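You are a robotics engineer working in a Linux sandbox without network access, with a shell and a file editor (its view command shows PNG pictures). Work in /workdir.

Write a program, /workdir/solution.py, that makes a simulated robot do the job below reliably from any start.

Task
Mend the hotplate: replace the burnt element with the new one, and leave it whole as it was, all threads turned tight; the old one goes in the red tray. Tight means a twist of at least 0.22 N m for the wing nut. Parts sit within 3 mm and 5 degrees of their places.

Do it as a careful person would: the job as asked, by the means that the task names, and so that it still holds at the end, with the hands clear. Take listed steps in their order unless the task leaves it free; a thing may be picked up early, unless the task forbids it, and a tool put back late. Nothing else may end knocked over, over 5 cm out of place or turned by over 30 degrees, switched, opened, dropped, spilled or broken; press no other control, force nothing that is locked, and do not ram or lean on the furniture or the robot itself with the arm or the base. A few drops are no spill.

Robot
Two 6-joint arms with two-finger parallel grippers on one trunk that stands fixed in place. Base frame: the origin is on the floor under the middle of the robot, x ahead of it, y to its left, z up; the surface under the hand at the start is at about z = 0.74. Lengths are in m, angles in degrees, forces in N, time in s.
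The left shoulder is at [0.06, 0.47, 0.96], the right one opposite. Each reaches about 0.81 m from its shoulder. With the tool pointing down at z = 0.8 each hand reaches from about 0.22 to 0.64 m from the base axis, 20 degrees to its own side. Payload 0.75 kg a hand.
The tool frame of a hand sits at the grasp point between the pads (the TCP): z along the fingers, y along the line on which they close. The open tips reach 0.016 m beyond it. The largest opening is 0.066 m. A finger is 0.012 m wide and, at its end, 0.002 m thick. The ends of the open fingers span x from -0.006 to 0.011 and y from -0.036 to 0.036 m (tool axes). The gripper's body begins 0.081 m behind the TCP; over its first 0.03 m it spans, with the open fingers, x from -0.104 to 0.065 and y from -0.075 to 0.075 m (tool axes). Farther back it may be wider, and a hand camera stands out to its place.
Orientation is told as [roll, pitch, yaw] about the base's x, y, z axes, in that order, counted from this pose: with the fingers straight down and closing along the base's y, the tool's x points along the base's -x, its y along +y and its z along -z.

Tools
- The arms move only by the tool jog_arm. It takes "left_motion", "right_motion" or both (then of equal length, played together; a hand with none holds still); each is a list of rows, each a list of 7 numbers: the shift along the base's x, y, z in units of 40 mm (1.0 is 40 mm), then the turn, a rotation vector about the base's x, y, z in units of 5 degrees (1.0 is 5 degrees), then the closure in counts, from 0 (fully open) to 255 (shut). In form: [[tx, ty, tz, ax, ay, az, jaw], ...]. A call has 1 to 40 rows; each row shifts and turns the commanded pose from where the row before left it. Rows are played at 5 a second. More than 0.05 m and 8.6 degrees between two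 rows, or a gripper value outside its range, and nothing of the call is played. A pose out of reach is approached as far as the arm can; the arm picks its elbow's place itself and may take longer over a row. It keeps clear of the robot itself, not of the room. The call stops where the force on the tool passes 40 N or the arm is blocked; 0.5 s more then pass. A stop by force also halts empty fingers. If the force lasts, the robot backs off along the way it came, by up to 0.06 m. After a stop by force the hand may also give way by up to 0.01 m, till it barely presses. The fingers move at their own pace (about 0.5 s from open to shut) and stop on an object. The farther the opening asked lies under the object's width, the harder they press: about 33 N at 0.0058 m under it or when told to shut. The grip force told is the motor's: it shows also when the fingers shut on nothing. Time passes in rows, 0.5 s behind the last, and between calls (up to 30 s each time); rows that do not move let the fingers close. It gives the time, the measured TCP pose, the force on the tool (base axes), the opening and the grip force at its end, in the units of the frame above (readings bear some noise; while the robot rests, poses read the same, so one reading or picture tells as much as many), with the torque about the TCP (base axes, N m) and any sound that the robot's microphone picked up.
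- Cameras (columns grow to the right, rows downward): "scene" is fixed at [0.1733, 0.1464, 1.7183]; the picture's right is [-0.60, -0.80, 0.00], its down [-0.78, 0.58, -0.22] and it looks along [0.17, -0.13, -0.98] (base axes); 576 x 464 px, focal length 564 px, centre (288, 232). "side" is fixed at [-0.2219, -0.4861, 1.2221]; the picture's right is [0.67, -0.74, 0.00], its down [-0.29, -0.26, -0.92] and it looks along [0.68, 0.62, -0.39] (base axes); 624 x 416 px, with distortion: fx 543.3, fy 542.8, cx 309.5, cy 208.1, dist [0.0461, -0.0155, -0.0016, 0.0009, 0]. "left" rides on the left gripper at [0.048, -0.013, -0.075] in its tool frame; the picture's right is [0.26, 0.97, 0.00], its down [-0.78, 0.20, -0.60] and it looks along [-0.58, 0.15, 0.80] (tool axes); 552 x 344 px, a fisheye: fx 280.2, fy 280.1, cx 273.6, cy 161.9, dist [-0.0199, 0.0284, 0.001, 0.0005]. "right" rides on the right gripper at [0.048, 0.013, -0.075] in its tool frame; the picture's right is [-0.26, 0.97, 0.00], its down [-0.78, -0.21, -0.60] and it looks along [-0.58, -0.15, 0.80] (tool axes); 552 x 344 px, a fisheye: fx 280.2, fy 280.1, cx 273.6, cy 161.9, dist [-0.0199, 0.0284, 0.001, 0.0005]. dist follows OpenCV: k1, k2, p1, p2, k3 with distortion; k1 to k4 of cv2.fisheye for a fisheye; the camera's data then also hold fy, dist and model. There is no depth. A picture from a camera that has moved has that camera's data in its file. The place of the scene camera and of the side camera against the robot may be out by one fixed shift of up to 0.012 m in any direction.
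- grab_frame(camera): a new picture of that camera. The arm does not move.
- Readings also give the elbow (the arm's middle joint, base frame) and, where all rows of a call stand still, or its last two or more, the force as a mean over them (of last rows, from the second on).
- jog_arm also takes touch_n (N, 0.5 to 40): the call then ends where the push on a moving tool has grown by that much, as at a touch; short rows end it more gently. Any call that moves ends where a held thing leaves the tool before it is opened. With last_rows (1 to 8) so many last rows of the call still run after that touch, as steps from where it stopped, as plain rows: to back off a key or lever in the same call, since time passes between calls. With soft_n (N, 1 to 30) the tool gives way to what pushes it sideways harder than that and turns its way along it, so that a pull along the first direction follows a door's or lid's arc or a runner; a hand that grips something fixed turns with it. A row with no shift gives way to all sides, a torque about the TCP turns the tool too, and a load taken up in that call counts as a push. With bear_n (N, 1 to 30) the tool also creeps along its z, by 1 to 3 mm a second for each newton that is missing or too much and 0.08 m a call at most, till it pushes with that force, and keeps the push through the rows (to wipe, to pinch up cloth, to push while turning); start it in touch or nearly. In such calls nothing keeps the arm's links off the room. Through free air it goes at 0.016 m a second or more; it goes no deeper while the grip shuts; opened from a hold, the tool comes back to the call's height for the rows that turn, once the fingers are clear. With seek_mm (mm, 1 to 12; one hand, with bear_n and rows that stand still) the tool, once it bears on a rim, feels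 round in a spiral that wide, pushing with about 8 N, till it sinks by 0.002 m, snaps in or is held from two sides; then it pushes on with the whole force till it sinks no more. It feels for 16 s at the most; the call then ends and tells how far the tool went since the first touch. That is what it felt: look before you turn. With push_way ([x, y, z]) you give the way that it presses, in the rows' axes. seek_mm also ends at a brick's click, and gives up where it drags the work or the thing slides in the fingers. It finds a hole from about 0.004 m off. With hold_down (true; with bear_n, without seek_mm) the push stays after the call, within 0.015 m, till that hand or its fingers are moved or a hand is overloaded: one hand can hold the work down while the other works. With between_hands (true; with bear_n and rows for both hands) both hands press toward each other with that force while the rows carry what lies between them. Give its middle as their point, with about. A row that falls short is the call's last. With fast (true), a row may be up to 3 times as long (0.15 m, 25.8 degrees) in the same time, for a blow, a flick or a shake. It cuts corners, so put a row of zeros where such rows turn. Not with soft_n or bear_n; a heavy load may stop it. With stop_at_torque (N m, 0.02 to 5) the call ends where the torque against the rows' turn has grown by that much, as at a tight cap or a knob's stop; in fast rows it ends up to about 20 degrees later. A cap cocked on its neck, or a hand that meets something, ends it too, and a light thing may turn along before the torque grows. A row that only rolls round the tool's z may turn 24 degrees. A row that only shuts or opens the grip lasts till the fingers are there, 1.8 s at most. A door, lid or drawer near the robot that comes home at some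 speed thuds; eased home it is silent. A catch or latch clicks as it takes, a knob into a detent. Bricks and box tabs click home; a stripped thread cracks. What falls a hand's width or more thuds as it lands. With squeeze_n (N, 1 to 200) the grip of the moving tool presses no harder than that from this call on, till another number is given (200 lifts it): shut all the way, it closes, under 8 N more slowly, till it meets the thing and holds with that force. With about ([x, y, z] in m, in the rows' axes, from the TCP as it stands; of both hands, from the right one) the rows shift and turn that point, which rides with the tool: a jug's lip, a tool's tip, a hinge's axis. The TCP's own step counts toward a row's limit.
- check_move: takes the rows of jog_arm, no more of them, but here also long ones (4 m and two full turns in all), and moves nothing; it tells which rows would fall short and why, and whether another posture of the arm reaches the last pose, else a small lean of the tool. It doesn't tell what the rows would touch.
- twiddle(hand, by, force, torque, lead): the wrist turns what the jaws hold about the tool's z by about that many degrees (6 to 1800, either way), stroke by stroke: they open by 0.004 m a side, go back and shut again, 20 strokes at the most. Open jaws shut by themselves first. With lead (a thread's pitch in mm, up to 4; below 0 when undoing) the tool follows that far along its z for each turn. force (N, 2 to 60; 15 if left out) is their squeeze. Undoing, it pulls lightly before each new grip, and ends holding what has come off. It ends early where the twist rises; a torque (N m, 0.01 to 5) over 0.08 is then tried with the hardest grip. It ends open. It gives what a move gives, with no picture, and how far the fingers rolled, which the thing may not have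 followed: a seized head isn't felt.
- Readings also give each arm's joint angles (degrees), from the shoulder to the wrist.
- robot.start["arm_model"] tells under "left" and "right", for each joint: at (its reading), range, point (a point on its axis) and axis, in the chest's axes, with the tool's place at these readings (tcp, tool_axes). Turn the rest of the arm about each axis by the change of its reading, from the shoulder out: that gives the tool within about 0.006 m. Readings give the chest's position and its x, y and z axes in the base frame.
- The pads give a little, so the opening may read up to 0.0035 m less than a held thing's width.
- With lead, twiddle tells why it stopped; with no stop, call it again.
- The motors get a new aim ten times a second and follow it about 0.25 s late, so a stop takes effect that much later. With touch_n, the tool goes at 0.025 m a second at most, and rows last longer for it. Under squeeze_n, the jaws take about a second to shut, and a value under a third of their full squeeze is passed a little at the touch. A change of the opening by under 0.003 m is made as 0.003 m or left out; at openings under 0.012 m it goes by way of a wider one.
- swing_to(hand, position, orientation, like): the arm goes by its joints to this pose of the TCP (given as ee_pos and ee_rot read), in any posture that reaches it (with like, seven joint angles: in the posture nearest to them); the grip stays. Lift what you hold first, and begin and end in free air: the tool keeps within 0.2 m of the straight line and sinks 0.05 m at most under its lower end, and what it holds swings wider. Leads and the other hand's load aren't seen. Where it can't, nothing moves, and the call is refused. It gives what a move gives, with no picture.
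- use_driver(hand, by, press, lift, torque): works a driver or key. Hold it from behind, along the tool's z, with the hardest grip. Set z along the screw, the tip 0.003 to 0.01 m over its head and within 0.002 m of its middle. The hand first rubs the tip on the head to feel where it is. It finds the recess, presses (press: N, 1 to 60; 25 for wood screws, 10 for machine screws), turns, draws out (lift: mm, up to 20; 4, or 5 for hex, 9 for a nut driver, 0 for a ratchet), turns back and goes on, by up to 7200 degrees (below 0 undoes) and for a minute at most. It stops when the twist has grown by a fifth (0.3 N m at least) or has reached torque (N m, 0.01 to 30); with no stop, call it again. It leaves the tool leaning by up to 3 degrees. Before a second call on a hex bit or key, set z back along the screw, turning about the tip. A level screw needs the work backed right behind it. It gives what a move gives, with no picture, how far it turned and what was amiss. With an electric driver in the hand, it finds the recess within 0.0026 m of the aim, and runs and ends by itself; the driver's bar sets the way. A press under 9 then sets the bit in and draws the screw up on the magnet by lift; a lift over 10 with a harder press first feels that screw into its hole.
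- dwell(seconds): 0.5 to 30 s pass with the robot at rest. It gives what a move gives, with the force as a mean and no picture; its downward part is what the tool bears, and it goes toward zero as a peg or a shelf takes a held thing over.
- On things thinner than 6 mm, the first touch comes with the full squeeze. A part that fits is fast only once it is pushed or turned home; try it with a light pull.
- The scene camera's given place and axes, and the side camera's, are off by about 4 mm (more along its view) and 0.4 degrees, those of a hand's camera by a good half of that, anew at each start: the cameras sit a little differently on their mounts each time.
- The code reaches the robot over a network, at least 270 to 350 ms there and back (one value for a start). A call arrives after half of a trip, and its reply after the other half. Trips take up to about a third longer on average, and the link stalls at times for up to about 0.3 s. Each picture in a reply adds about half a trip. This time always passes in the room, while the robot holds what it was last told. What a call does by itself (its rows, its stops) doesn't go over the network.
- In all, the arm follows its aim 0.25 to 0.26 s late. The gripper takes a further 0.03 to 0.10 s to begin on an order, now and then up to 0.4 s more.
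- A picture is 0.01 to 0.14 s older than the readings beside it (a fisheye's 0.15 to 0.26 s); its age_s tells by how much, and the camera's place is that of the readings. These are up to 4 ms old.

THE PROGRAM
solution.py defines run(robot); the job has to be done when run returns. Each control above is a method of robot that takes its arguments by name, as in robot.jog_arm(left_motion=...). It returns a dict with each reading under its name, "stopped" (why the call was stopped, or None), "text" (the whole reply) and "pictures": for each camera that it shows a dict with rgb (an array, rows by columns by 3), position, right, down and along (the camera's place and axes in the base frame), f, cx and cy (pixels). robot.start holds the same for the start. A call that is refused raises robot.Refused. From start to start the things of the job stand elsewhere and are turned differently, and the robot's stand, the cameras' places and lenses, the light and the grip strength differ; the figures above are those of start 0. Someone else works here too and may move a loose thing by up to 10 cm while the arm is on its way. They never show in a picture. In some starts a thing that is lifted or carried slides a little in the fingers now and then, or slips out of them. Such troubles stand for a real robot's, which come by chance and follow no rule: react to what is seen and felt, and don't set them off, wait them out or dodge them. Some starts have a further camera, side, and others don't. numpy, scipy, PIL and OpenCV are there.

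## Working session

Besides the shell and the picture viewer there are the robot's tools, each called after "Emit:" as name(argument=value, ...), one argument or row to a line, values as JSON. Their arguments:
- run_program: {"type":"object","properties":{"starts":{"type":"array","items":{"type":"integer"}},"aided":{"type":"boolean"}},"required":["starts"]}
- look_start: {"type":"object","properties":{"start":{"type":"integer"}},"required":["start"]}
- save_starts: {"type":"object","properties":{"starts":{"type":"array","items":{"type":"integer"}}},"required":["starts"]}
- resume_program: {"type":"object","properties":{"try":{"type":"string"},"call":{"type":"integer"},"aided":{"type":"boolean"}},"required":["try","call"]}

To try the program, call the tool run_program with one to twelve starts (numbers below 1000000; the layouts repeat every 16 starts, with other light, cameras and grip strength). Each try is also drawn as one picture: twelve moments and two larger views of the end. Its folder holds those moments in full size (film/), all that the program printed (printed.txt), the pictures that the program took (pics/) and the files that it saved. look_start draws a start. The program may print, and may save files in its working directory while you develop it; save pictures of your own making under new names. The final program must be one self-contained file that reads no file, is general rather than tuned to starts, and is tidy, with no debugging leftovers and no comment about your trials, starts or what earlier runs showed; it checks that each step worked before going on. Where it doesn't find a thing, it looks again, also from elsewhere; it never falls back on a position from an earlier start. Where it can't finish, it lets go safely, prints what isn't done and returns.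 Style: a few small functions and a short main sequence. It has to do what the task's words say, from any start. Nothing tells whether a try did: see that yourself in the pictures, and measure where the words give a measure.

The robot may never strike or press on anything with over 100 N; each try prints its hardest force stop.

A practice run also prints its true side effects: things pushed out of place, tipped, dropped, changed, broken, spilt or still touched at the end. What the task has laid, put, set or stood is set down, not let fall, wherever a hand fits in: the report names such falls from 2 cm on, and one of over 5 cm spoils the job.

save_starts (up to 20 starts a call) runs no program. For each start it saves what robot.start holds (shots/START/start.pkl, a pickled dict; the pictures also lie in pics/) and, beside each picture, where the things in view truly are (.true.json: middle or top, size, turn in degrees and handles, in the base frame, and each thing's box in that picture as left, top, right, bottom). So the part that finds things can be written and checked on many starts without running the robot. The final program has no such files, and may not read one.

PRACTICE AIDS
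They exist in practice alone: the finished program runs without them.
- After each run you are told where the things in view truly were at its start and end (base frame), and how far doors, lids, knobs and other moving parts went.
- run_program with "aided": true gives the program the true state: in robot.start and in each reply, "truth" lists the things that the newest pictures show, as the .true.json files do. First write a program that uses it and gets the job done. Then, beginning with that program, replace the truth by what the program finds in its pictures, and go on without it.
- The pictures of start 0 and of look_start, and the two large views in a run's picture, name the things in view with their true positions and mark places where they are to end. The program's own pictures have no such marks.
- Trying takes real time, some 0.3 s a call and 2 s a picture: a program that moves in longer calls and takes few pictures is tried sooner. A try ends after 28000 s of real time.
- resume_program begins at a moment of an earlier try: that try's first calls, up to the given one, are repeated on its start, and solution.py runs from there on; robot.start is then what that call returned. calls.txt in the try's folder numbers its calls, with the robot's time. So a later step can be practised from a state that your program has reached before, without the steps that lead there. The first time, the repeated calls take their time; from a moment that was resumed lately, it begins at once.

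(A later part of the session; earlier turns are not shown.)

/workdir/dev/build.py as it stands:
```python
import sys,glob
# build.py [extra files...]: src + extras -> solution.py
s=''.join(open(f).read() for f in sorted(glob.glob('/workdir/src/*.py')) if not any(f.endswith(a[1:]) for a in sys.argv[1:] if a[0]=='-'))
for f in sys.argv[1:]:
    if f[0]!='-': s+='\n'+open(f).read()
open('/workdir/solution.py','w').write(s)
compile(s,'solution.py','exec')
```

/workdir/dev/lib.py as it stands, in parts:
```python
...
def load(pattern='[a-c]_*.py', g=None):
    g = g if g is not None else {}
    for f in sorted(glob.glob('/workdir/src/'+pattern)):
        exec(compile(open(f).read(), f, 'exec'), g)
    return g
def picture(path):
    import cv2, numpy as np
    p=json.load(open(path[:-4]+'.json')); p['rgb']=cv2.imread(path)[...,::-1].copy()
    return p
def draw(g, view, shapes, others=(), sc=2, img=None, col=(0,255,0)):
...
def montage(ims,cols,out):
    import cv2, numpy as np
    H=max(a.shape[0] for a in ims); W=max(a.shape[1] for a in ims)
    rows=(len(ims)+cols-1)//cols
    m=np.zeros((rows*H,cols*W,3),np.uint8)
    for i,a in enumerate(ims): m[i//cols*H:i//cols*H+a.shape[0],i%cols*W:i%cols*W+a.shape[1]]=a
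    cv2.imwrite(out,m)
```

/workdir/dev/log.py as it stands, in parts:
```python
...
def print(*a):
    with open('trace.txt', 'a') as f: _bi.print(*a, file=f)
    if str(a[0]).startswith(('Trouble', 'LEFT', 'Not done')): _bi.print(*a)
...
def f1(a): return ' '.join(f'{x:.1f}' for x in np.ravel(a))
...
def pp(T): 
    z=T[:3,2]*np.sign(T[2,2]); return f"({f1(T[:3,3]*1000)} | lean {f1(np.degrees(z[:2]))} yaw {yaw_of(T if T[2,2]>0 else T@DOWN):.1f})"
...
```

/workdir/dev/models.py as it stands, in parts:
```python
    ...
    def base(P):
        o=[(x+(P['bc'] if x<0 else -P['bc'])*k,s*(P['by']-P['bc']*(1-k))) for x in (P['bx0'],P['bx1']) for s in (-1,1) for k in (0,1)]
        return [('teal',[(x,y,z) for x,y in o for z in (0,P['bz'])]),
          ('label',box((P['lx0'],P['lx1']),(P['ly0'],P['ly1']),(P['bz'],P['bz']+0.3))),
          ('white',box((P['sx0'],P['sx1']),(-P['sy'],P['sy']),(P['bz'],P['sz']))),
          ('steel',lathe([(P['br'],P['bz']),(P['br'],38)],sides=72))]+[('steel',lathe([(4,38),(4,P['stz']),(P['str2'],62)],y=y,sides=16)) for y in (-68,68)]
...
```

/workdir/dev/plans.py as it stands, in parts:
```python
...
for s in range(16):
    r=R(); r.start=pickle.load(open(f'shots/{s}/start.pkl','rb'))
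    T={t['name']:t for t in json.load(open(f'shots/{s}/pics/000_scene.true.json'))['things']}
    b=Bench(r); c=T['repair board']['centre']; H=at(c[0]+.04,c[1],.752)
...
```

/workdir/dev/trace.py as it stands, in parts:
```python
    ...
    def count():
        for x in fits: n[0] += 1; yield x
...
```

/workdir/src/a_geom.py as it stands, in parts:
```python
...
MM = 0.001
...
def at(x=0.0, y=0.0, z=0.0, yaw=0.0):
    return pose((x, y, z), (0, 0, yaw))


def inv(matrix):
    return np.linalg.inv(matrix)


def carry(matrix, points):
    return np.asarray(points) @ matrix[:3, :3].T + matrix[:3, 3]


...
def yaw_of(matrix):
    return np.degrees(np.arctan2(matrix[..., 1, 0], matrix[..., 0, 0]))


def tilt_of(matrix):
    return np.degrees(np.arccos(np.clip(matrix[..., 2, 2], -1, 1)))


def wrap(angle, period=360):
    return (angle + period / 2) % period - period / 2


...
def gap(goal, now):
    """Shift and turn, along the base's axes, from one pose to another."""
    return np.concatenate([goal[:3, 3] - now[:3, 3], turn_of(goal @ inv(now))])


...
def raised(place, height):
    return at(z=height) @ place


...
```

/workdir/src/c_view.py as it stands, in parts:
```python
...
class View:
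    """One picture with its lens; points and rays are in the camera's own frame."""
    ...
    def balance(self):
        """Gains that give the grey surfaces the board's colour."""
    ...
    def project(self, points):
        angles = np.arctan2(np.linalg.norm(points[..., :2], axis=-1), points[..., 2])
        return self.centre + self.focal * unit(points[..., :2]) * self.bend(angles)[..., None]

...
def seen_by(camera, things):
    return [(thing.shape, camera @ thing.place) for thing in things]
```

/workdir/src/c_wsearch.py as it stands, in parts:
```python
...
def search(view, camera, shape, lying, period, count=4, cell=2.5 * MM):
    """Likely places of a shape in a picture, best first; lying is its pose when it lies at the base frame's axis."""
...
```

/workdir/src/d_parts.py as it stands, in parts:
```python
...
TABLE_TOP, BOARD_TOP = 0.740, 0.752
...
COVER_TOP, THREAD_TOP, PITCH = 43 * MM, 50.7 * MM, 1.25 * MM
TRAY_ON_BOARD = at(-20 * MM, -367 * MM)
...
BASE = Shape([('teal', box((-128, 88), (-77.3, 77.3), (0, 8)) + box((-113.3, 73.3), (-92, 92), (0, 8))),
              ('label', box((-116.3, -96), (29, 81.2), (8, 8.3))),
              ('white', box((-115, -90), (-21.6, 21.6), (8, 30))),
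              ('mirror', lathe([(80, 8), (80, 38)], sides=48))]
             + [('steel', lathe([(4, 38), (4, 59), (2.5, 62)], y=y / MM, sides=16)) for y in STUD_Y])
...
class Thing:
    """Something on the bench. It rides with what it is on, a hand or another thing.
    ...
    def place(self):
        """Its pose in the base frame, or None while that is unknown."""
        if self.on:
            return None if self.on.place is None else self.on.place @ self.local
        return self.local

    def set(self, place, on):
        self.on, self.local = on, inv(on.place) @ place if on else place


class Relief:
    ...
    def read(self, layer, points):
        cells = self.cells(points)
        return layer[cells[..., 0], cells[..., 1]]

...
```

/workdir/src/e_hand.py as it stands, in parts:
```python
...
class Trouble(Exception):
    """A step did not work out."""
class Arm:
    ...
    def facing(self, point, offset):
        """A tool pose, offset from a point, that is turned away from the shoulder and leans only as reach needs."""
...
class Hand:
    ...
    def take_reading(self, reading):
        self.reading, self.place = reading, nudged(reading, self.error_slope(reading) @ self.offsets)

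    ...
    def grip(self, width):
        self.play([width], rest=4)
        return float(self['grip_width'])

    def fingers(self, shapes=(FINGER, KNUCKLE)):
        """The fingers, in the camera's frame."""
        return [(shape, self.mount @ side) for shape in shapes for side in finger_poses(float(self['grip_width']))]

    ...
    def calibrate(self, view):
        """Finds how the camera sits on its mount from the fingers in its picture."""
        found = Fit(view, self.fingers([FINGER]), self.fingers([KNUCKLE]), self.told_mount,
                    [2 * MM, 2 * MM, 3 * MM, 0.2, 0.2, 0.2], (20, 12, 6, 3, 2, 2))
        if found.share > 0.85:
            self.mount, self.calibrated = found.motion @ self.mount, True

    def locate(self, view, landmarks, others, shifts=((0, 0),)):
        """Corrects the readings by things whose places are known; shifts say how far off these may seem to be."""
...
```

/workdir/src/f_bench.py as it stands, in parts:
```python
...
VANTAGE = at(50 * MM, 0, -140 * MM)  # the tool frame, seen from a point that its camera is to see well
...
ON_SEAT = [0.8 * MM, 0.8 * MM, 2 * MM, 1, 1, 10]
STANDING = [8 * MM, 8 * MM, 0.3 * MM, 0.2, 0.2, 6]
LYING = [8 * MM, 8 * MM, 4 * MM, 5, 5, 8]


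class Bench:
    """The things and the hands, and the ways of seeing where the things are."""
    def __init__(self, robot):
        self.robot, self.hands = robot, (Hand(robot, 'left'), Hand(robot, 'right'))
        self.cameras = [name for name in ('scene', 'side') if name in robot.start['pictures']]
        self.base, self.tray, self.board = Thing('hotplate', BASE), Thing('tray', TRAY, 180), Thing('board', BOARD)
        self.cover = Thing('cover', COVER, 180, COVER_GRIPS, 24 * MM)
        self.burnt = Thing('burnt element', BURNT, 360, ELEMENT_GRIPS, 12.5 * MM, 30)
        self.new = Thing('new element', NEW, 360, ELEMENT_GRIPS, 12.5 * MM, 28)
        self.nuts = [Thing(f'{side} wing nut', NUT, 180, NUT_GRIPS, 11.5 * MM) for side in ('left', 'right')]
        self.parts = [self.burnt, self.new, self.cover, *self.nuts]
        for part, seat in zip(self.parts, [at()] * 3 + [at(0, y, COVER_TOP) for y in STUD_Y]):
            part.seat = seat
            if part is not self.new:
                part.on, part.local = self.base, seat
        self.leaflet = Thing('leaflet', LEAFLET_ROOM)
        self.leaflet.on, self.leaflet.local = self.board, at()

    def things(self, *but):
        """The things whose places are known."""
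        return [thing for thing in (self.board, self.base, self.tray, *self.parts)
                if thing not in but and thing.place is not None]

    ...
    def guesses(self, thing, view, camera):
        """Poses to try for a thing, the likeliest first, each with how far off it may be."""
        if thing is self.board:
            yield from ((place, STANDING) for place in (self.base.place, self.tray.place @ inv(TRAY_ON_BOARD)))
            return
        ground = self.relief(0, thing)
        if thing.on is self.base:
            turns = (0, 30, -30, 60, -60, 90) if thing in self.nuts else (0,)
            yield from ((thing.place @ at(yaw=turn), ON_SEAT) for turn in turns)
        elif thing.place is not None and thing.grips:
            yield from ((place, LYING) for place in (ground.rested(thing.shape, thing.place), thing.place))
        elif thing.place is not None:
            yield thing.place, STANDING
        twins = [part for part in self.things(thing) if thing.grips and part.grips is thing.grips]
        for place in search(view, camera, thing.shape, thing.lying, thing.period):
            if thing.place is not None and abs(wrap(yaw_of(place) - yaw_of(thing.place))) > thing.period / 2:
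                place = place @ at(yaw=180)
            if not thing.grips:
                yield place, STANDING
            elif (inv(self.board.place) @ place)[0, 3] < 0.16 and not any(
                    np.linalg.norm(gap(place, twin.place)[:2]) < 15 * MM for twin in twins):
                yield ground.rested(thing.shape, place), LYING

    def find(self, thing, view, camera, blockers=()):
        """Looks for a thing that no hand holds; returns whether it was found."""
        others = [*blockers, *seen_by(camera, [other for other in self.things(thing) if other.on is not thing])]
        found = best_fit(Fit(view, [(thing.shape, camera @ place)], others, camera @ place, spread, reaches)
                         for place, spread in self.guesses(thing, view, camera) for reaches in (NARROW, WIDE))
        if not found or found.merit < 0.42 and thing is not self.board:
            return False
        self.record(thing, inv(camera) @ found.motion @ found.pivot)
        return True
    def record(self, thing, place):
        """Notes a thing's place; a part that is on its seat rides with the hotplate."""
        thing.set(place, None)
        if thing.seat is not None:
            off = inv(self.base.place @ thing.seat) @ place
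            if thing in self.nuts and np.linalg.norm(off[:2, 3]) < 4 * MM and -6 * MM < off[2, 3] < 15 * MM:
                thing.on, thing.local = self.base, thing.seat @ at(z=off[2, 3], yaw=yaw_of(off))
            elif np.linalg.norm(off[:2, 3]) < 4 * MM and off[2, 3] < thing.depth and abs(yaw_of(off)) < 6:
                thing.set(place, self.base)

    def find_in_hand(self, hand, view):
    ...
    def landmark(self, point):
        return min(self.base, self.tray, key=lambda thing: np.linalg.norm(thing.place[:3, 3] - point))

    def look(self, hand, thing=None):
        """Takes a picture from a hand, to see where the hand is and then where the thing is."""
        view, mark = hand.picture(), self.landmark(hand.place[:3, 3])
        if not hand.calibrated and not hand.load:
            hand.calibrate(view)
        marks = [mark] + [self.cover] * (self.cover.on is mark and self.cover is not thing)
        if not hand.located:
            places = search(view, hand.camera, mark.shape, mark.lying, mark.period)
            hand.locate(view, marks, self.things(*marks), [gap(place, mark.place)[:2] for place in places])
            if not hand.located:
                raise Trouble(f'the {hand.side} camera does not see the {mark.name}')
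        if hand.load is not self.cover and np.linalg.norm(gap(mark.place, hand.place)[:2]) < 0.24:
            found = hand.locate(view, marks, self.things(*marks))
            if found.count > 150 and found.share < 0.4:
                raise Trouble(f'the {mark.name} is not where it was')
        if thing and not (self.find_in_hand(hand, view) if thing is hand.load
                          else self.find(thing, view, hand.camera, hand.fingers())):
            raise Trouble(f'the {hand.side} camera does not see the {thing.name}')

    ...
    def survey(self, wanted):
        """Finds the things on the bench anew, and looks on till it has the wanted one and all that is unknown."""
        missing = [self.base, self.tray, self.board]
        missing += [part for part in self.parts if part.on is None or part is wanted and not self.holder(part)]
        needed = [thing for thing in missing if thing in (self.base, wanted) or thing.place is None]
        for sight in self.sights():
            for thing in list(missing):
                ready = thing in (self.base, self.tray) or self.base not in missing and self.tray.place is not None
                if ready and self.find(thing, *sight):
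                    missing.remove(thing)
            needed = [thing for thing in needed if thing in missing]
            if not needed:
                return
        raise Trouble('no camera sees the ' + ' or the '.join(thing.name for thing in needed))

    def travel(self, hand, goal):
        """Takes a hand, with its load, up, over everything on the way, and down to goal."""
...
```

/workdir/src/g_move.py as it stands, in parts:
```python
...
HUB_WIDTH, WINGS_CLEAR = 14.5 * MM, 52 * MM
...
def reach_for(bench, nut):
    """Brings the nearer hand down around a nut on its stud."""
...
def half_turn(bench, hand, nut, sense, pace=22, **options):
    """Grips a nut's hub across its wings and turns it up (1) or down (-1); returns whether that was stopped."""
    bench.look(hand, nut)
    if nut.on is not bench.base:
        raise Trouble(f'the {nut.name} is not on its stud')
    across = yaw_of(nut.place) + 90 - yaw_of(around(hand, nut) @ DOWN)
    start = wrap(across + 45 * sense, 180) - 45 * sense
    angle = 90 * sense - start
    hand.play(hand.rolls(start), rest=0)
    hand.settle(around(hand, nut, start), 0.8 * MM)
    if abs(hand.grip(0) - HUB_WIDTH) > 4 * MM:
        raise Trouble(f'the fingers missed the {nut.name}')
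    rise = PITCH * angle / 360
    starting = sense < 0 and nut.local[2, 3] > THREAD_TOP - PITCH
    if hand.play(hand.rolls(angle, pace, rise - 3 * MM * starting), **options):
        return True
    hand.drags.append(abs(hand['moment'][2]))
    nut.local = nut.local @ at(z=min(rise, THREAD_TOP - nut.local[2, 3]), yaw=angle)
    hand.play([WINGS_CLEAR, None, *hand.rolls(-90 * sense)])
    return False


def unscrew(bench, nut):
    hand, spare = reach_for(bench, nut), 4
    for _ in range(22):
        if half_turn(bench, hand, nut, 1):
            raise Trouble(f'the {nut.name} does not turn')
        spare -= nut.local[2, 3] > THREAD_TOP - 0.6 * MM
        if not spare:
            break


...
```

View /workdir/runs/017_start6/pics/016_left.png

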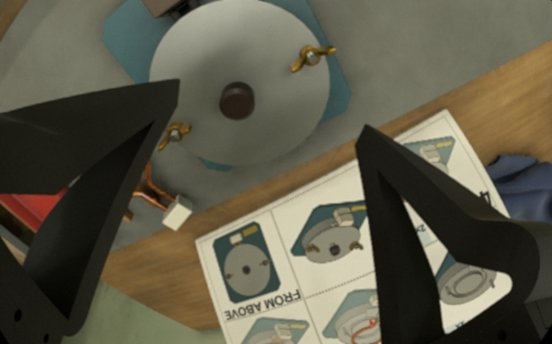

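```bash
cd /workdir && cat > dev/y1.py <<'E'
import sys; sys.path.insert(0,'/workdir/dev')
from lib import *
import cv2, numpy as np, json, pickle
g=load('*.py'); exec(open('dev/log.py').read(),g); del g['print']; globals().update(g)
class R: pass
r=R(); r.start=pickle.load(open('shots/6/start.pkl','rb'))
b=Bench(r); H=at(.4438,.132,.752,-1.1); b.base.set(H,None); b.board.set(H,None); b.tray.set(H@TRAY_ON_BOARD,None)
h=b.hands[0]; v=View(picture('runs/017_start6/pics/016_left.png')); h.take_reading(v.told@h.told_mount)
h.calibrate(v)
marks=[b.base,b.cover]
im=draw(g,v,seen_by(h.camera,marks),h.fingers(),sc=1)
ps=list(search(v,h.camera,BASE,b.base.lying,360))
for p in ps: print(pp(p))
print(v.balance(), v.rgb[60,120], v.rgb[100,340], v.rgb[100,420])
sv=View(picture('runs/017_start6/pics/012_scene.png'))
im2=draw(g,sv,seen_by(inv(sv.told),[b.base]),seen_by(inv(sv.told),[b.cover]),sc=2)
c=sv.project(carry(inv(sv.told),H[:3,3]))*2; x,y=c.astype(int)
montage([im,im2[y-172:y+172,x-200:x+200]],2,'/tmp/a.png')
T=json.load(open('shots/6/pics/000_scene.true.json'))['things']
print([(t['name'],t['centre'],t['yaw']) for t in T if t['name'] in('repair board','hotplate','plate cover')])
E
python3 dev/y1.py
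```

```text
(687.5 37.5 752.0 | lean 0.0 0.0 yaw -168.0)
(700.0 90.0 752.0 | lean 0.0 0.0 yaw 176.0)
(635.0 10.0 752.0 | lean 0.0 0.0 yaw 32.0)
(690.0 27.5 752.0 | lean 0.0 0.0 yaw 64.0)
[1.   1.01 1.  ] [ 73.27 100.75 112.  ] [59.03 82.43 91.96] [117.04 117.04 114.36]
[('plate cover', [0.44, 0.13, 0.808], -90.0), ('hotplate', [0.42, 0.13, 0.783], -90.0), ('repair board', [0.4, 0.13, 0.754], -90.0)]
```

View /tmp/a.png

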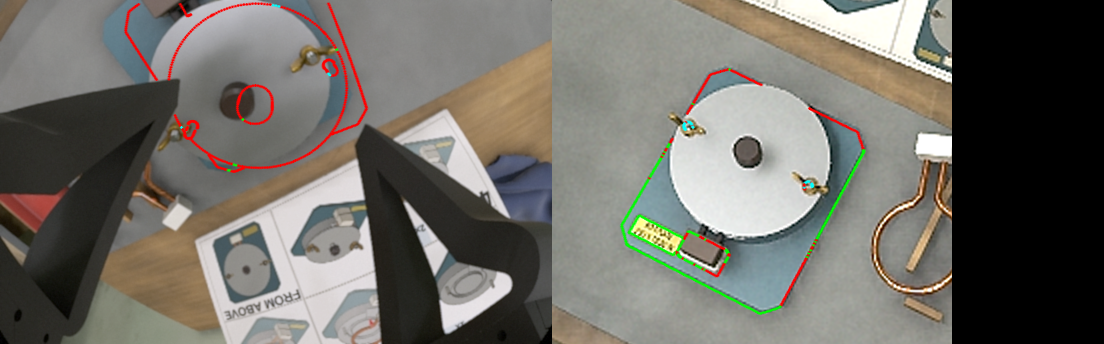

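```bash
cd /workdir && nproc; free -g | head -2; for s in 1 5 9 11 12; do echo "== $s"; grep -E "find (left|right) wing nut|^== take_off|STOP|Trouble" runs/017_start$s/trace.txt | awk '/^== take_off cover/{exit} /^==/{printf "\n%s: ", $3; next} /STOP|Trouble/{printf "[X] "; next} {for(i=1;i<=NF;i++) if($i=="at"){printf "%s ", $(i+3)}}' | cut -c1-260; echo; done
```

```text
2
               total        used        free      shared  buff/cache   available
Mem:               3           0           3           0           0           3
== 1

left: 44.8 43.1 43.7 43.8 44.3 45.0 45.6 46.5 47.3 47.6 47.9 49.0 49.6 50.2 50.9 51.6 51.1 51.3 0.5 
right: 42.5 42.5 43.2 43.8 44.6 45.1 45.8 46.3 47.0 47.4 48.4 48.9 49.4 50.0 50.7 50.8 [X] [X] 1.0 51.6 50.2 50.5 50.9 50.8 50.8 51.0 50.7 51.0 -1.3 

== 5

left: 43.3 42.4 42.7 43.2 43.8 44.7 45.2 45.9 46.4 47.2 47.7 48.4 48.9 49.6 50.3 51.0 51.0 51.0 51.0 2.0 
right: 42.5 42.5 43.2 43.5 44.4 45.0 45.6 46.0 46.6 47.4 48.0 48.6 49.2 49.9 50.4 50.8 50.6 50.4 50.4 -0.2 

== 9

left: 44.5 42.6 43.0 43.2 43.8 44.4 45.1 45.9 46.8 47.1 48.2 48.7 49.5 50.1 50.6 51.7 [X] 52.4 50.4 50.6 51.3 51.3 51.6 51.7 [X] 52.3 50.1 50.3 50.9 51.0 51.0 51.2 [X] 52.4 50.0 50.3 50.7 50.7 51.0 50.9 [X] 52.4 50.1 49.9 50.7 50.8 50.8 51.0 [X] 52.3 50.1 50.4

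== 11

left: 44.0 42.6 43.3 43.4 43.8 44.5 45.1 45.8 46.3 46.8 47.2 47.9 48.8 49.3 50.1 50.4 50.5 50.8 [X] 51.5 50.3 50.5 50.5 50.5 50.7 50.9 [X] 51.7 50.7 50.8 50.8 50.7 50.5 50.8 [X] 52.0 50.8 50.5 50.6 50.9 50.6 50.8 [X] 51.7 50.1 50.3 50.7 50.8 50.8 50.6 [X] 51.8

== 12

left: 43.6 42.7 42.9 43.3 43.7 44.4 44.9 45.6 46.5 47.0 47.6 48.2 48.8 49.4 50.3 50.9 50.9 50.9 [X] 51.3 50.2 50.2 50.8 50.9 50.8 51.0 [X] 51.2 50.0 50.0 50.5 50.8 50.7 50.7 [X] 51.7 50.8 50.9 50.8 50.8 51.1 50.8 [X] 51.3 50.1 50.5 50.6 50.9 50.7 51.1 [X] 51.8
```

```bash
cd /workdir && grep -n -B14 -A8 "STOP" runs/017_start1/trace.txt | head -40 | sed 's/| lean/|/g; s/ yaw / y/g' | cut -c1-260
```

```text
152-[443.7 #225] settled 10 miss -0.4 0.5 -0.6 0.3 0.2 -0.2 (0.4 -68.5 70.5 | -0.2 0.3 y-141.3) F -8.3 11.5 0.7 M -0.27 -0.12 0.03 w 51.9 q6 -88.9 
153-[446.0 #226] gripped (-0.5 -68.4 70.4 | 0.2 0.4 y-141.4) F -5.5 6.7 3.7 M -0.20 -0.06 0.03 w 15.0 q6 -89.2 
154-     #229 loc left hotplate 0.93/200/n1 d 0.0 0.0 0.0 0.0 0.0 0.0
155-     #229 find right wing nut True 0.87/130/n1 d -0.0 -0.0 0.0 0.0 0.0 -1.6 at (0.0 -68.0 50.0 | 0.0 -0.0 y127.1) on hotplate TRUE [([0.384, 0.274, 0.763], 61.0, 0), ([0.39, 0.062, 0.813], 37.0, 0)]
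156-[464.1 #235] settled 5 miss -0.2 -0.1 -0.6 0.7 -0.4 -0.0 (0.2 -67.9 71.1 | 0.4 0.7 y-142.8) F -4.8 4.7 2.0 M -0.08 -0.18 -0.02 w 51.9 q6 -91.0 
157-[466.2 #236] gripped (-0.2 -68.0 71.0 | 0.6 0.7 y-142.8) F -7.2 10.0 1.1 M -0.38 -0.13 0.01 w 15.0 q6 -91.2 
158-     #239 loc left hotplate 0.91/204/n1 d 0.1 -0.3 0.0 -0.1 -0.0 -0.0
159-     #239 find right wing nut True 0.84/130/n1 d -0.0 -0.0 0.0 0.0 0.0 -2.2 at (0.0 -68.0 50.7 | 0.0 -0.0 y-53.4) on hotplate TRUE [([0.384, 0.274, 0.763], 61.0, 0), ([0.39, 0.062, 0.814], -143.0, 0)]
160-[478.5 #242] settled 2 miss -0.1 -0.7 -0.4 0.1 -0.2 -0.2 (0.1 -67.3 71.6 | 0.2 0.2 y-143.3) F 0.4 1.1 -5.4 M -0.26 -0.08 -0.03 w 51.9 q6 -91.1 
161-[480.6 #243] gripped (0.3 -67.8 72.4 | 0.0 0.1 y-143.3) F 5.8 -5.9 -3.0 M 0.16 0.09 -0.01 w 14.6 q6 -90.9 
162-     #246 loc left hotplate 0.91/200/n1 d 0.2 0.5 -0.2 0.1 -0.0 0.0
163-     #246 find right wing nut True 0.85/131/n1 d -0.0 -0.0 0.1 0.0 0.0 -0.5 at (0.0 -68.0 50.8 | 0.0 -0.0 y128.3) on hotplate TRUE [([0.384, 0.274, 0.763], 61.0, 0), ([0.39, 0.062, 0.814], 38.0, 0)]
164-[491.3 #248] settled 1 miss 0.2 -0.0 -0.7 -0.2 0.1 0.1 (-0.2 -68.0 72.0 | -0.1 -0.2 y-141.9) F 1.0 0.5 2.7 M 0.06 0.06 0.03 w 51.7 q6 -89.3 
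165-[493.4 #249] gripped (-0.2 -68.1 71.8 | -0.1 -0.2 y-141.9) F -2.3 3.1 3.6 M -0.12 -0.11 -0.05 w 15.0 q6 -89.3 
166:[495.4 #250] STOP (-4.4 -77.2 73.2 | -1.1 0.4 y-78.4) F 3.4 -7.1 5.9 M -0.13 -0.10 0.07 w 24.5 q6 -24.5 stopped in row 6 (left hand): the arm was blocked (hand on something outside); the commanded pose is now the measured one
167-   TEXT ["left joints allow a turn about the tool's z of: [150.0, -200.0]", 'stops so far: 1', 'stopped in row 6 (left hand): the arm was blocked (hand on something outside); the commanded pose is now the measured one']
168-Trouble: the right wing nut does not turn.
169-[500.4 #252] left go miss -4.2 1.0 -11.6 0.3 0.6 1.6 (1.9 -75.8 114.7 | -1.6 0.6 y-81.1) F -1.6 1.4 -5.3 M -0.23 -0.21 -0.01 w 52.4 q6 -27.6 
170-[505.8 #254] left go miss -1.4 1.1 0.2 0.1 0.2 -0.2 (-117.7 303.9 189.6 | -0.2 0.1 y0.2) F 7.2 -2.0 -1.6 M 0.03 -0.27 -0.03 w 52.4 q6 12.1 
171-     #255 find hotplate True 0.63/590/n10 d -1.9 4.2 0.0 -0.0 -0.0 1.7 at (386.8 150.5 752.0 | -0.0 -0.0 y1.6) on None TRUE [([0.368, 0.134, 0.783], -88.0, 0)]
172-     #255 find tray True 0.52/469/n10 d 0.3 -0.1 0.0 0.0 0.0 -0.0 at (-32.1 -376.3 0.2 | 0.0 0.0 y-1.6) on None TRUE [([0.37, -0.237, 0.767], -90.0, 0)]
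173-     #255 find board True 0.88/256/n1 d -0.1 -0.1 0.0 -0.0 -0.0 0.1 at (4.2 -10.6 0.0 | -0.0 0.1 y-1.6) on None TRUE [([0.35, 0.13, 0.754], -90.0, 0)]
174-     #255 find new element True 0.91/822/n1 d 0.2 -0.1 -0.0 0.0 0.0 -0.0 at (25.4 -230.7 -7.4 | -0.3 -0.6 y-1.6) on None TRUE [([0.389, -0.09, 0.774], -90.0, 0)]
```

```bash
cd /workdir && cp -r src src_old2 && python3 - <<'E'
import re
def sub(f,a,b):
    s=open(f).read(); assert s.count(a)==1,(f,a,s.count(a)); open(f,'w').write(s.replace(a,b))
f='src/f_bench.py'
sub(f,"STANDING = [8 * MM, 8 * MM, 0.3 * MM, 0.2, 0.2, 6]","STANDING = [8 * MM, 8 * MM, 4 * MM, 0.3, 0.3, 6]")
sub(f,'''        thing.set(place, None)
        if thing.seat is not None:
            off = inv(self.base.place @ thing.seat) @ place
            if thing in self.nuts and np.linalg.norm(off[:2, 3]) < 4 * MM and -6 * MM < off[2, 3] < 15 * MM:
                thing.on, thing.local = self.base, thing.seat @ at(z=off[2, 3], yaw=yaw_of(off))
            elif np.linalg.norm(off[:2, 3]) < 4 * MM and off[2, 3] < thing.depth and abs(yaw_of(off)) < 6:
                thing.set(place, self.base)
''','''        if not thing.grips:
            return thing.set(at(*place[:2, 3], BOARD_TOP, yaw_of(place)), None)
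        off = inv(self.base.place @ thing.seat) @ place
        over_seat, height = np.linalg.norm(off[:2, 3]) < 4 * MM and tilt_of(off) < 30, off[2, 3]
        if thing in self.nuts and over_seat and -6 * MM < height < 15 * MM:
            if thing.on is self.base:  # the turns made tell a nut's height better than one picture does
                turned = wrap(yaw_of(off) - yaw_of(thing.local), 180)
                counted = thing.local[2, 3] - COVER_TOP + PITCH * turned / 360
                height += (counted - height) * (0.75 if abs(counted - height) < 3 * MM else 0.3)
            thing.on, thing.local = self.base, thing.seat @ at(z=height, yaw=yaw_of(off))
        else:
            seated = over_seat and height < thing.depth and abs(wrap(yaw_of(off), thing.period)) < 6
            thing.set(place, self.base if seated and thing not in self.nuts else None)
''')
sub(f,'''            places = search(view, hand.camera, mark.shape, mark.lying, mark.period)
            hand.locate(view, marks, self.things(*marks), [gap(place, mark.place)[:2] for place in places])
            if not hand.located:
''','''            hand.locate(view, marks, self.things(*marks), ASTRAY)
            if not hand.located:
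''')
sub(f,'''LYING = [8 * MM, 8 * MM, 4 * MM, 5, 5, 8]
''','''LYING = [8 * MM, 8 * MM, 4 * MM, 5, 5, 8]
ASTRAY = sorted(((x * 15 * MM, y * 15 * MM) for x in range(-2, 3) for y in range(-2, 3)), key=np.linalg.norm)
''')
sub(f,'''        self.leaflet = Thing(''','''        self.dice = np.random.default_rng(0)
        self.leaflet = Thing(''')
sub(f,'''        if not hand.located:
            self.travel(hand, hand.arm.facing(raised(self.landmark(middle).place, 0.06)[:3, 3], VANTAGE))
            self.look(hand)
        self.travel(hand, hand.arm.facing(middle, VANTAGE))
        self.look(hand, thing)
''','''        vantage = at(*self.dice.uniform(-12 * MM, 12 * MM, 2)) @ VANTAGE  # a second look is never quite the first
        if not hand.located:
            mark = raised(self.landmark(middle).place, 0.06)[:3, 3]
            self.travel(hand, hand.arm.facing(mark, at(30 * MM) @ vantage))
            self.look(hand)
        self.travel(hand, hand.arm.facing(middle, vantage))
        self.look(hand, thing)
''')
sub(f,'''        needed = [thing for thing in missing if thing in (self.base, wanted) or thing.place is None]
''','''        needed = [thing for thing in missing if thing in (self.base, wanted) or thing.place is None]
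        for hand in self.hands:
            hand.located = hand.located and bool(hand.load)
''')
f='src/g_move.py'
sub(f,"nut.local[2, 3] > THREAD_TOP - PITCH\n","nut.local[2, 3] > THREAD_TOP - 1.5 * PITCH\n")
sub(f,'''    hand, spare = reach_for(bench, nut), 4
    for _ in range(22):
        if half_turn(bench, hand, nut, 1):
            raise Trouble(f'the {nut.name} does not turn')
        spare -= nut.local[2, 3] > THREAD_TOP - 0.6 * MM
        if not spare:
            break
''','''    """Turns a nut up to the end of its thread, and half a turn more."""
    hand, off_thread = reach_for(bench, nut), False
    for _ in range(22):
        loose = nut.local[2, 3] > COVER_TOP + 2 * MM
        if half_turn(bench, hand, nut, 1, **({'stop_at_torque': 0.25} if loose else {})):
            hand.grip(WINGS_CLEAR)
            if nut.local[2, 3] < THREAD_TOP - PITCH:
                raise Trouble(f'the {nut.name} does not turn')
            return
        if off_thread:
            return
        off_thread = nut.local[2, 3] > THREAD_TOP - 0.1 * MM
''')
E
python3 dev/y1.py 2>&1 | tail -1 | cut -c1-50; cat >> dev/y1.py <<'E'
f=h.locate(v,marks,b.things(*marks),ASTRAY); print(f.share,f.count,h.offsets)
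for s in range(16):
    r=R(); r.start=pickle.load(open(f'shots/{s}/start.pkl','rb')); b=Bench(r)
    T={t['name']:t for t in json.load(open(f'shots/{s}/pics/000_scene.true.json'))['things']}
    c=T['repair board']['centre']; out=[]
    for cam in b.cameras:
        b.base.set(None,None); sv=View(r.start['pictures'][cam]); ok=b.find(b.base,sv,inv(sv.told))
        out.append(f1(gap(b.base.place,at(c[0]+.04,c[1],.752))[[0,1,5]]*(1000,1000,1)) if ok else 'no')
    print(s,out)
E
python3 dev/y1.py | tail -17
```

```text
[('plate cover', [0.44, 0.13, 0.808], -90.0), ('ho
0.7927237912876977 489 [ 1.04  0.31  0.03 -4.12  0.23 -1.89  0.   -0.    0.  ]
0 ['-2.4 8.1 0.1', '-0.1 5.7 -0.7']
1 ['-4.9 10.0 0.1', '-2.3 -4.6 0.0']
2 ['12.1 3.3 0.4', '8.5 -9.1 -0.1']
3 ['-3.2 -5.2 -0.0', '-0.2 -10.4 0.0']
4 ['8.1 0.6 0.2', '7.1 6.5 0.2']
5 ['7.6 2.0 0.1', '10.2 5.3 0.4']
6 ['2.4 -1.0 -0.3', '5.4 -4.2 -0.0']
7 ['-5.5 12.2 -0.2', '-0.9 1.0 0.1']
8 ['-6.7 2.3 0.0', '-6.7 -6.9 -0.1']
9 ['4.5 5.8 0.0', '7.1 -3.5 0.2']
10 ['0.7 7.8 -0.2', '10.3 8.6 0.3']
11 ['11.4 2.7 0.1', '6.5 12.2 0.6']
12 ['-3.8 -8.0 -0.1', '-7.1 -7.8 0.7']
13 ['3.1 12.4 -0.7', '-5.0 6.5 0.1']
14 ['-6.2 5.7 0.2', '-4.1 10.7 -0.3']
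15 ['-17.1 7.0 0.2', '-7.1 -3.0 -0.2']
```

```bash
cd /workdir && sed -i 's/abs(wrap(yaw_of(off), thing.period)) < 6/abs(yaw_of(off)) < 6/' src/f_bench.py && timeout 500 python3 dev/plans.py | grep -c TROUBLE; python3 dev/build.py dev/log.py dev/trace.py
```

```text
0
```

Emit:
run_program(
  starts=[2,3,4,6,7,8,9,10,11,12,13,14],
  aided=true,
)

```text
start 2: the program ran to its end; ended at 1271 s after 708 calls; force stops 0; side effects: none; picture: runs/018_start2/film.png
truly, at the start (base frame, m): new element middle [0.355, 0.017, 0.774], turned -74.0 degrees; plate cover middle [0.39, 0.23, 0.808], turned -90.0 degrees; wing nut middle [0.39, 0.298, 0.806], turned -90.0 degrees; wing nut middle [0.39, 0.162, 0.806], turned -90.0 degrees; burnt element middle [0.359, 0.23, 0.788], turned -90.0 degrees; hot tray top [0.37, -0.137, 0.756], turned -90.0 degrees; red tray middle [0.37, -0.137, 0.767], turned -90.0 degrees; hotplate middle [0.37, 0.23, 0.783], turned -90.0 degrees; repair board middle [0.35, 0.23, 0.754], turned -90.0 degrees; hotplate leaflet middle [0.667, 0.219, 0.873], turned -91.0 degrees
truly, at the end (base frame, m): new element middle [0.359, 0.23, 0.788], turned -90.0 degrees; plate cover middle [0.391, 0.23, 0.808], turned -90.0 degrees; wing nut middle [0.391, 0.298, 0.806], turned 25.0 degrees; wing nut middle [0.342, 0.396, 0.76], turned -155.0 degrees; burnt element middle [0.37, -0.137, 0.768], turned -90.0 degrees; hot tray top [0.37, -0.137, 0.756], turned -90.0 degrees; hotplate middle [0.37, 0.23, 0.783], turned -90.0 degrees; repair board middle [0.35, 0.23, 0.754], turned -90.0 degrees; red tray middle [0.37, -0.137, 0.767], turned -90.0 degrees
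Trouble: the burnt element slipped out of the fingers.
Trouble: no hand can bring the right wing nut to its place.
Trouble: no hand can bring the right wing nut to its place.
Trouble: no hand can bring the right wing nut to its place.
Trouble: no hand can bring the right wing nut to its place.
Trouble: no hand can bring the right wing nut to its place.
Trouble: no hand can bring the right wing nut to its place.
LEFT UNDONE [('screw_on', 'right wing nut')] real 1325s cpu 53s

start 3: the program ran to its end; ended at 1553 s after 837 calls; force stops 0; side effects: none; picture: runs/018_start3/film.png
truly, at the start (base frame, m): new element middle [0.389, -0.04, 0.774], turned -90.0 degrees; plate cover middle [0.39, 0.18, 0.808], turned -90.0 degrees; wing nut middle [0.39, 0.248, 0.806], turned -90.0 degrees; wing nut middle [0.39, 0.112, 0.806], turned -90.0 degrees; burnt element middle [0.359, 0.18, 0.788], turned -90.0 degrees; hot tray top [0.37, -0.187, 0.756], turned -90.0 degrees; red tray middle [0.37, -0.187, 0.767], turned -90.0 degrees; hotplate middle [0.37, 0.18, 0.783], turned -90.0 degrees; repair board middle [0.35, 0.18, 0.754], turned -90.0 degrees; hotplate leaflet middle [0.66, 0.099, 0.873], turned -92.0 degrees
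truly, at the end (base frame, m): new element middle [0.359, 0.181, 0.788], turned -90.0 degrees; plate cover middle [0.39, 0.181, 0.808], turned -90.0 degrees; wing nut middle [0.389, 0.249, 0.806], turned 19.0 degrees; wing nut middle [0.389, 0.113, 0.806], turned -132.0 degrees; burnt element middle [0.368, -0.187, 0.768], turned -90.0 degrees; hot tray top [0.37, -0.187, 0.756], turned -90.0 degrees; red tray middle [0.37, -0.187, 0.767], turned -90.0 degrees; hotplate middle [0.369, 0.181, 0.783], turned -90.0 degrees; repair board middle [0.35, 0.18, 0.754], turned -90.0 degrees
LEFT UNDONE [] real 1649s cpu 41s

start 4: the program ran to its end; ended at 1600 s after 862 calls; force stops 0; side effects: none; picture: runs/018_start4/film.png
truly, at the start (base frame, m): new element middle [0.389, -0.09, 0.774], turned -90.0 degrees; plate cover middle [0.39, 0.13, 0.808], turned -90.0 degrees; wing nut middle [0.39, 0.198, 0.806], turned -90.0 degrees; wing nut middle [0.39, 0.062, 0.806], turned -90.0 degrees; burnt element middle [0.359, 0.13, 0.788], turned -90.0 degrees; hot tray top [0.37, -0.237, 0.756], turned -90.0 degrees; hotplate middle [0.37, 0.13, 0.783], turned -90.0 degrees; repair board middle [0.35, 0.13, 0.754], turned -90.0 degrees; red tray middle [0.37, -0.237, 0.767], turned -90.0 degrees
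truly, at the end (base frame, m): new element middle [0.359, 0.129, 0.788], turned -90.0 degrees; plate cover middle [0.391, 0.129, 0.808], turned -90.0 degrees; wing nut middle [0.39, 0.198, 0.806], turned 23.0 degrees; wing nut middle [0.39, 0.062, 0.806], turned -112.0 degrees; burnt element middle [0.372, -0.237, 0.768], turned -90.0 degrees; hot tray top [0.37, -0.237, 0.756], turned -90.0 degrees; red tray middle [0.37, -0.237, 0.767], turned -90.0 degrees; hotplate middle [0.37, 0.13, 0.783], turned -90.0 degrees; repair board middle [0.35, 0.13, 0.754], turned -90.0 degrees
LEFT UNDONE [] real 1696s cpu 43s

start 6: the program ran to its end; ended at 1741 s after 942 calls; force stops 0; side effects: none; picture: runs/018_start6/film.png
truly, at the start (base frame, m): new element middle [0.471, -0.05, 0.771], turned 104.0 degrees; plate cover middle [0.44, 0.13, 0.808], turned -90.0 degrees; wing nut middle [0.44, 0.198, 0.806], turned -90.0 degrees; wing nut middle [0.44, 0.062, 0.806], turned -90.0 degrees; burnt element middle [0.409, 0.13, 0.788], turned -90.0 degrees; hot tray top [0.42, -0.237, 0.756], turned -90.0 degrees; red tray middle [0.42, -0.237, 0.767], turned -90.0 degrees; hotplate middle [0.42, 0.13, 0.783], turned -90.0 degrees; repair board middle [0.4, 0.13, 0.754], turned -90.0 degrees; hotplate leaflet middle [0.711, 0.135, 0.873], turned -87.0 degrees
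truly, at the end (base frame, m): new element middle [0.409, 0.131, 0.788], turned -90.0 degrees; plate cover middle [0.439, 0.13, 0.808], turned -90.0 degrees; wing nut middle [0.44, 0.199, 0.806], turned -131.0 degrees; wing nut middle [0.439, 0.063, 0.806], turned -114.0 degrees; burnt element middle [0.42, -0.236, 0.768], turned -90.0 degrees; hot tray top [0.42, -0.237, 0.756], turned -90.0 degrees; red tray middle [0.42, -0.237, 0.767], turned -90.0 degrees; hotplate middle [0.419, 0.131, 0.783], turned -90.0 degrees; repair board middle [0.4, 0.13, 0.754], turned -90.0 degrees
Trouble: the new element does not sit right.
LEFT UNDONE [] real 1812s cpu 57s

start 7: the program ran to its end; ended at 1379 s after 761 calls; force stops 0; side effects: none; picture: runs/018_start7/film.png
truly, at the start (base frame, m): new element middle [0.387, -0.053, 0.771], turned -78.0 degrees; plate cover middle [0.39, 0.13, 0.808], turned -90.0 degrees; wing nut middle [0.39, 0.198, 0.806], turned -90.0 degrees; wing nut middle [0.39, 0.062, 0.806], turned -90.0 degrees; burnt element middle [0.359, 0.13, 0.788], turned -90.0 degrees; hot tray top [0.37, -0.237, 0.756], turned -90.0 degrees; red tray middle [0.37, -0.237, 0.767], turned -90.0 degrees; hotplate middle [0.37, 0.13, 0.783], turned -90.0 degrees; repair board middle [0.35, 0.13, 0.754], turned -90.0 degrees; hotplate leaflet middle [0.647, 0.114, 0.873], turned -96.0 degrees
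truly, at the end (base frame, m): new element middle [0.36, 0.129, 0.788], turned -90.0 degrees; plate cover middle [0.392, 0.128, 0.808], turned -90.0 degrees; wing nut middle [0.391, 0.197, 0.806], turned -37.0 degrees; wing nut middle [0.391, 0.061, 0.806], turned 142.0 degrees; burnt element middle [0.371, -0.239, 0.768], turned -90.0 degrees; hot tray top [0.371, -0.238, 0.756], turned -90.0 degrees; red tray middle [0.371, -0.238, 0.767], turned -90.0 degrees; hotplate middle [0.371, 0.129, 0.783], turned -90.0 degrees; repair board middle [0.351, 0.129, 0.754], turned -90.0 degrees
LEFT UNDONE [] real 1539s cpu 40s

start 8: the program ran to its end; ended at 1528 s after 846 calls; force stops 0; side effects: none; picture: runs/018_start8/film.png
truly, at the start (base frame, m): new element middle [0.496, 0.011, 0.77], turned -86.0 degrees; plate cover middle [0.49, 0.18, 0.808], turned -90.0 degrees; wing nut middle [0.49, 0.248, 0.806], turned -90.0 degrees; wing nut middle [0.49, 0.112, 0.806], turned -90.0 degrees; burnt element middle [0.459, 0.18, 0.788], turned -90.0 degrees; hot tray top [0.47, -0.187, 0.756], turned -90.0 degrees; hotplate middle [0.47, 0.18, 0.783], turned -90.0 degrees; repair board middle [0.45, 0.18, 0.754], turned -90.0 degrees; red tray middle [0.47, -0.187, 0.767], turned -90.0 degrees; hotplate leaflet middle [0.767, 0.13, 0.873], turned -102.0 degrees
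truly, at the end (base frame, m): new element middle [0.459, 0.18, 0.788], turned -91.0 degrees; plate cover middle [0.49, 0.181, 0.808], turned -90.0 degrees; wing nut middle [0.491, 0.248, 0.806], turned 21.0 degrees; wing nut middle [0.49, 0.112, 0.806], turned 7.0 degrees; burnt element middle [0.472, -0.185, 0.768], turned -90.0 degrees; hot tray top [0.471, -0.187, 0.756], turned -90.0 degrees; repair board middle [0.451, 0.18, 0.754], turned -90.0 degrees; hotplate middle [0.47, 0.18, 0.783], turned -90.0 degrees; red tray middle [0.471, -0.187, 0.767], turned -90.0 degrees
LEFT UNDONE [] real 1561s cpu 35s

start 9: the program ran to its end; ended at 1961 s after 1039 calls; force stops 0; side effects: none; picture: runs/018_start9/film.png
truly, at the start (base frame, m): new element middle [0.439, -0.14, 0.774], turned -90.0 degrees; plate cover middle [0.44, 0.08, 0.808], turned -90.0 degrees; wing nut middle [0.44, 0.148, 0.806], turned -90.0 degrees; wing nut middle [0.44, 0.012, 0.806], turned -90.0 degrees; burnt element middle [0.409, 0.08, 0.788], turned -90.0 degrees; hot tray top [0.42, -0.287, 0.756], turned -90.0 degrees; hotplate middle [0.42, 0.08, 0.783], turned -90.0 degrees; repair board middle [0.4, 0.08, 0.754], turned -90.0 degrees; red tray middle [0.42, -0.287, 0.767], turned -90.0 degrees
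truly, at the end (base frame, m): new element middle [0.409, 0.08, 0.788], turned -90.0 degrees; plate cover middle [0.439, 0.081, 0.808], turned -90.0 degrees; wing nut middle [0.439, 0.149, 0.806], turned 28.0 degrees; wing nut middle [0.44, 0.013, 0.806], turned -165.0 degrees; burnt element middle [0.421, -0.286, 0.768], turned -90.0 degrees; hot tray top [0.42, -0.287, 0.756], turned -90.0 degrees; red tray middle [0.42, -0.287, 0.767], turned -90.0 degrees; hotplate middle [0.419, 0.08, 0.783], turned -90.0 degrees; repair board middle [0.4, 0.08, 0.754], turned -90.0 degrees
Trouble: the left wing nut does not come off.
Trouble: the left hand does not get to its place.
Trouble: the left hand does not get to its place.
Trouble: the left hand does not get to its place.
Trouble: the tray is not where it was.
Trouble: the left hand does not get to its place.
LEFT UNDONE [] real 1938s cpu 59s

start 10: the program ran to its end; ended at 1766 s after 944 calls; force stops 0; side effects: none; picture: runs/018_start10/film.png
truly, at the start (base frame, m): new element middle [0.353, -0.092, 0.77], turned -77.0 degrees; plate cover middle [0.44, 0.08, 0.808], turned -90.0 degrees; wing nut middle [0.44, 0.148, 0.806], turned -90.0 degrees; wing nut middle [0.44, 0.012, 0.806], turned -90.0 degrees; burnt element middle [0.409, 0.08, 0.788], turned -90.0 degrees; hot tray top [0.42, -0.287, 0.756], turned -90.0 degrees; hotplate middle [0.42, 0.08, 0.783], turned -90.0 degrees; repair board middle [0.4, 0.08, 0.754], turned -90.0 degrees; red tray middle [0.42, -0.287, 0.767], turned -90.0 degrees; hotplate leaflet middle [0.688, -0.023, 0.873], turned -89.0 degrees
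truly, at the end (base frame, m): new element middle [0.409, 0.079, 0.788], turned -90.0 degrees; plate cover middle [0.44, 0.079, 0.808], turned -89.0 degrees; wing nut middle [0.439, 0.148, 0.806], turned 6.0 degrees; wing nut middle [0.44, 0.012, 0.806], turned 9.0 degrees; burnt element middle [0.421, -0.288, 0.768], turned -90.0 degrees; hot tray top [0.421, -0.287, 0.756], turned -90.0 degrees; red tray middle [0.421, -0.287, 0.767], turned -90.0 degrees; hotplate middle [0.42, 0.08, 0.783], turned -90.0 degrees; repair board middle [0.4, 0.08, 0.754], turned -90.0 degrees
Trouble: the left hand does not get to its place.
LEFT UNDONE [] real 1838s cpu 40s

start 11: the program ran to its end; ended at 1785 s after 954 calls; force stops 0; side effects: none; picture: runs/018_start11/film.png
truly, at the start (base frame, m): new element middle [0.389, -0.19, 0.774], turned -90.0 degrees; plate cover middle [0.39, 0.03, 0.808], turned -90.0 degrees; wing nut middle [0.39, 0.098, 0.806], turned -90.0 degrees; wing nut middle [0.39, -0.038, 0.806], turned -90.0 degrees; burnt element middle [0.359, 0.03, 0.788], turned -90.0 degrees; hot tray top [0.37, -0.337, 0.756], turned -90.0 degrees; red tray middle [0.37, -0.337, 0.767], turned -90.0 degrees; hotplate middle [0.37, 0.03, 0.783], turned -90.0 degrees; repair board middle [0.35, 0.03, 0.754], turned -90.0 degrees; hotplate leaflet middle [0.662, -0.021, 0.873], turned -93.0 degrees
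truly, at the end (base frame, m): new element middle [0.359, 0.03, 0.788], turned -90.0 degrees; plate cover middle [0.39, 0.03, 0.808], turned -90.0 degrees; wing nut middle [0.39, 0.097, 0.806], turned -154.0 degrees; wing nut middle [0.39, -0.039, 0.806], turned -99.0 degrees; burnt element middle [0.37, -0.335, 0.768], turned -90.0 degrees; hot tray top [0.37, -0.337, 0.756], turned -90.0 degrees; red tray middle [0.37, -0.337, 0.767], turned -90.0 degrees; green tray middle [0.58, 0.692, 0.76], turned -90.0 degrees
Trouble: the cover does not go onto its seat.
LEFT UNDONE [] real 2128s cpu 46s

start 12: the program ran to its end; ended at 1632 s after 882 calls; force stops 0; side effects: none; picture: runs/018_start12/film.png
truly, at the start (base frame, m): new element middle [0.498, -0.012, 0.774], turned 175.0 degrees; plate cover middle [0.49, 0.18, 0.808], turned -90.0 degrees; wing nut middle [0.49, 0.248, 0.806], turned -90.0 degrees; wing nut middle [0.49, 0.112, 0.806], turned -90.0 degrees; burnt element middle [0.459, 0.18, 0.788], turned -90.0 degrees; hot tray top [0.47, -0.187, 0.756], turned -90.0 degrees; red tray middle [0.47, -0.187, 0.767], turned -90.0 degrees; hotplate middle [0.47, 0.18, 0.783], turned -90.0 degrees; repair board middle [0.45, 0.18, 0.754], turned -90.0 degrees; hotplate leaflet middle [0.747, 0.098, 0.873], turned -89.0 degrees
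truly, at the end (base frame, m): new element middle [0.461, 0.18, 0.788], turned -91.0 degrees; plate cover middle [0.493, 0.179, 0.808], turned -91.0 degrees; wing nut middle [0.493, 0.248, 0.806], turned 36.0 degrees; wing nut middle [0.491, 0.112, 0.806], turned 72.0 degrees; burnt element middle [0.47, -0.185, 0.768], turned -90.0 degrees; hot tray top [0.471, -0.187, 0.756], turned -90.0 degrees; red tray middle [0.471, -0.187, 0.767], turned -90.0 degrees; repair board middle [0.451, 0.18, 0.754], turned -90.0 degrees; hotplate middle [0.472, 0.18, 0.783], turned -91.0 degrees
Trouble: the left hand does not get to its place.
Trouble: the left hand does not get to its place.
LEFT UNDONE [] real 1730s cpu 50s

start 13: the program ran to its end; ended at 1464 s after 794 calls; force stops 0; side effects: none; picture: runs/018_start13/film.png
truly, at the start (base frame, m): new element middle [0.389, -0.14, 0.774], turned -90.0 degrees; plate cover middle [0.39, 0.08, 0.808], turned -90.0 degrees; wing nut middle [0.39, 0.148, 0.806], turned -90.0 degrees; wing nut middle [0.39, 0.012, 0.806], turned -90.0 degrees; burnt element middle [0.359, 0.08, 0.788], turned -90.0 degrees; hot tray top [0.37, -0.287, 0.756], turned -90.0 degrees; hotplate middle [0.37, 0.08, 0.783], turned -90.0 degrees; red tray middle [0.37, -0.287, 0.767], turned -90.0 degrees; repair board middle [0.35, 0.08, 0.754], turned -90.0 degrees; hotplate leaflet middle [0.669, 0.06, 0.873], turned -94.0 degrees
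truly, at the end (base frame, m): new element middle [0.36, 0.08, 0.788], turned -90.0 degrees; plate cover middle [0.391, 0.079, 0.808], turned -90.0 degrees; wing nut middle [0.391, 0.147, 0.806], turned 6.0 degrees; wing nut middle [0.391, 0.011, 0.806], turned -6.0 degrees; burnt element middle [0.37, -0.287, 0.768], turned 90.0 degrees; hot tray top [0.371, -0.288, 0.756], turned -90.0 degrees; red tray middle [0.371, -0.288, 0.767], turned -90.0 degrees; hotplate middle [0.371, 0.079, 0.783], turned -90.0 degrees; repair board middle [0.351, 0.079, 0.754], turned -90.0 degrees
LEFT UNDONE [] real 1578s cpu 38s

start 14: the program ran to its end; ended at 1496 s after 807 calls; force stops 0; side effects: none; picture: runs/018_start14/film.png
truly, at the start (base frame, m): new element middle [0.439, 0.01, 0.774], turned -90.0 degrees; plate cover middle [0.44, 0.23, 0.808], turned -90.0 degrees; wing nut middle [0.44, 0.298, 0.806], turned -90.0 degrees; wing nut middle [0.44, 0.162, 0.806], turned -90.0 degrees; burnt element middle [0.409, 0.23, 0.788], turned -90.0 degrees; hot tray top [0.42, -0.137, 0.756], turned -90.0 degrees; red tray middle [0.42, -0.137, 0.767], turned -90.0 degrees; hotplate middle [0.42, 0.23, 0.783], turned -90.0 degrees; repair board middle [0.4, 0.23, 0.754], turned -90.0 degrees
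truly, at the end (base frame, m): new element middle [0.41, 0.229, 0.788], turned -90.0 degrees; plate cover middle [0.442, 0.229, 0.808], turned -90.0 degrees; wing nut middle [0.441, 0.297, 0.806], turned -156.0 degrees; wing nut middle [0.441, 0.161, 0.806], turned -128.0 degrees; burnt element middle [0.421, -0.137, 0.768], turned -90.0 degrees; hot tray top [0.421, -0.137, 0.756], turned -90.0 degrees; hotplate middle [0.421, 0.229, 0.783], turned -90.0 degrees; repair board middle [0.401, 0.23, 0.754], turned -90.0 degrees; red tray middle [0.421, -0.137, 0.767], turned -90.0 degrees
Trouble: the left wing nut does not come off.
LEFT UNDONE [] real 1637s cpu 39s
```

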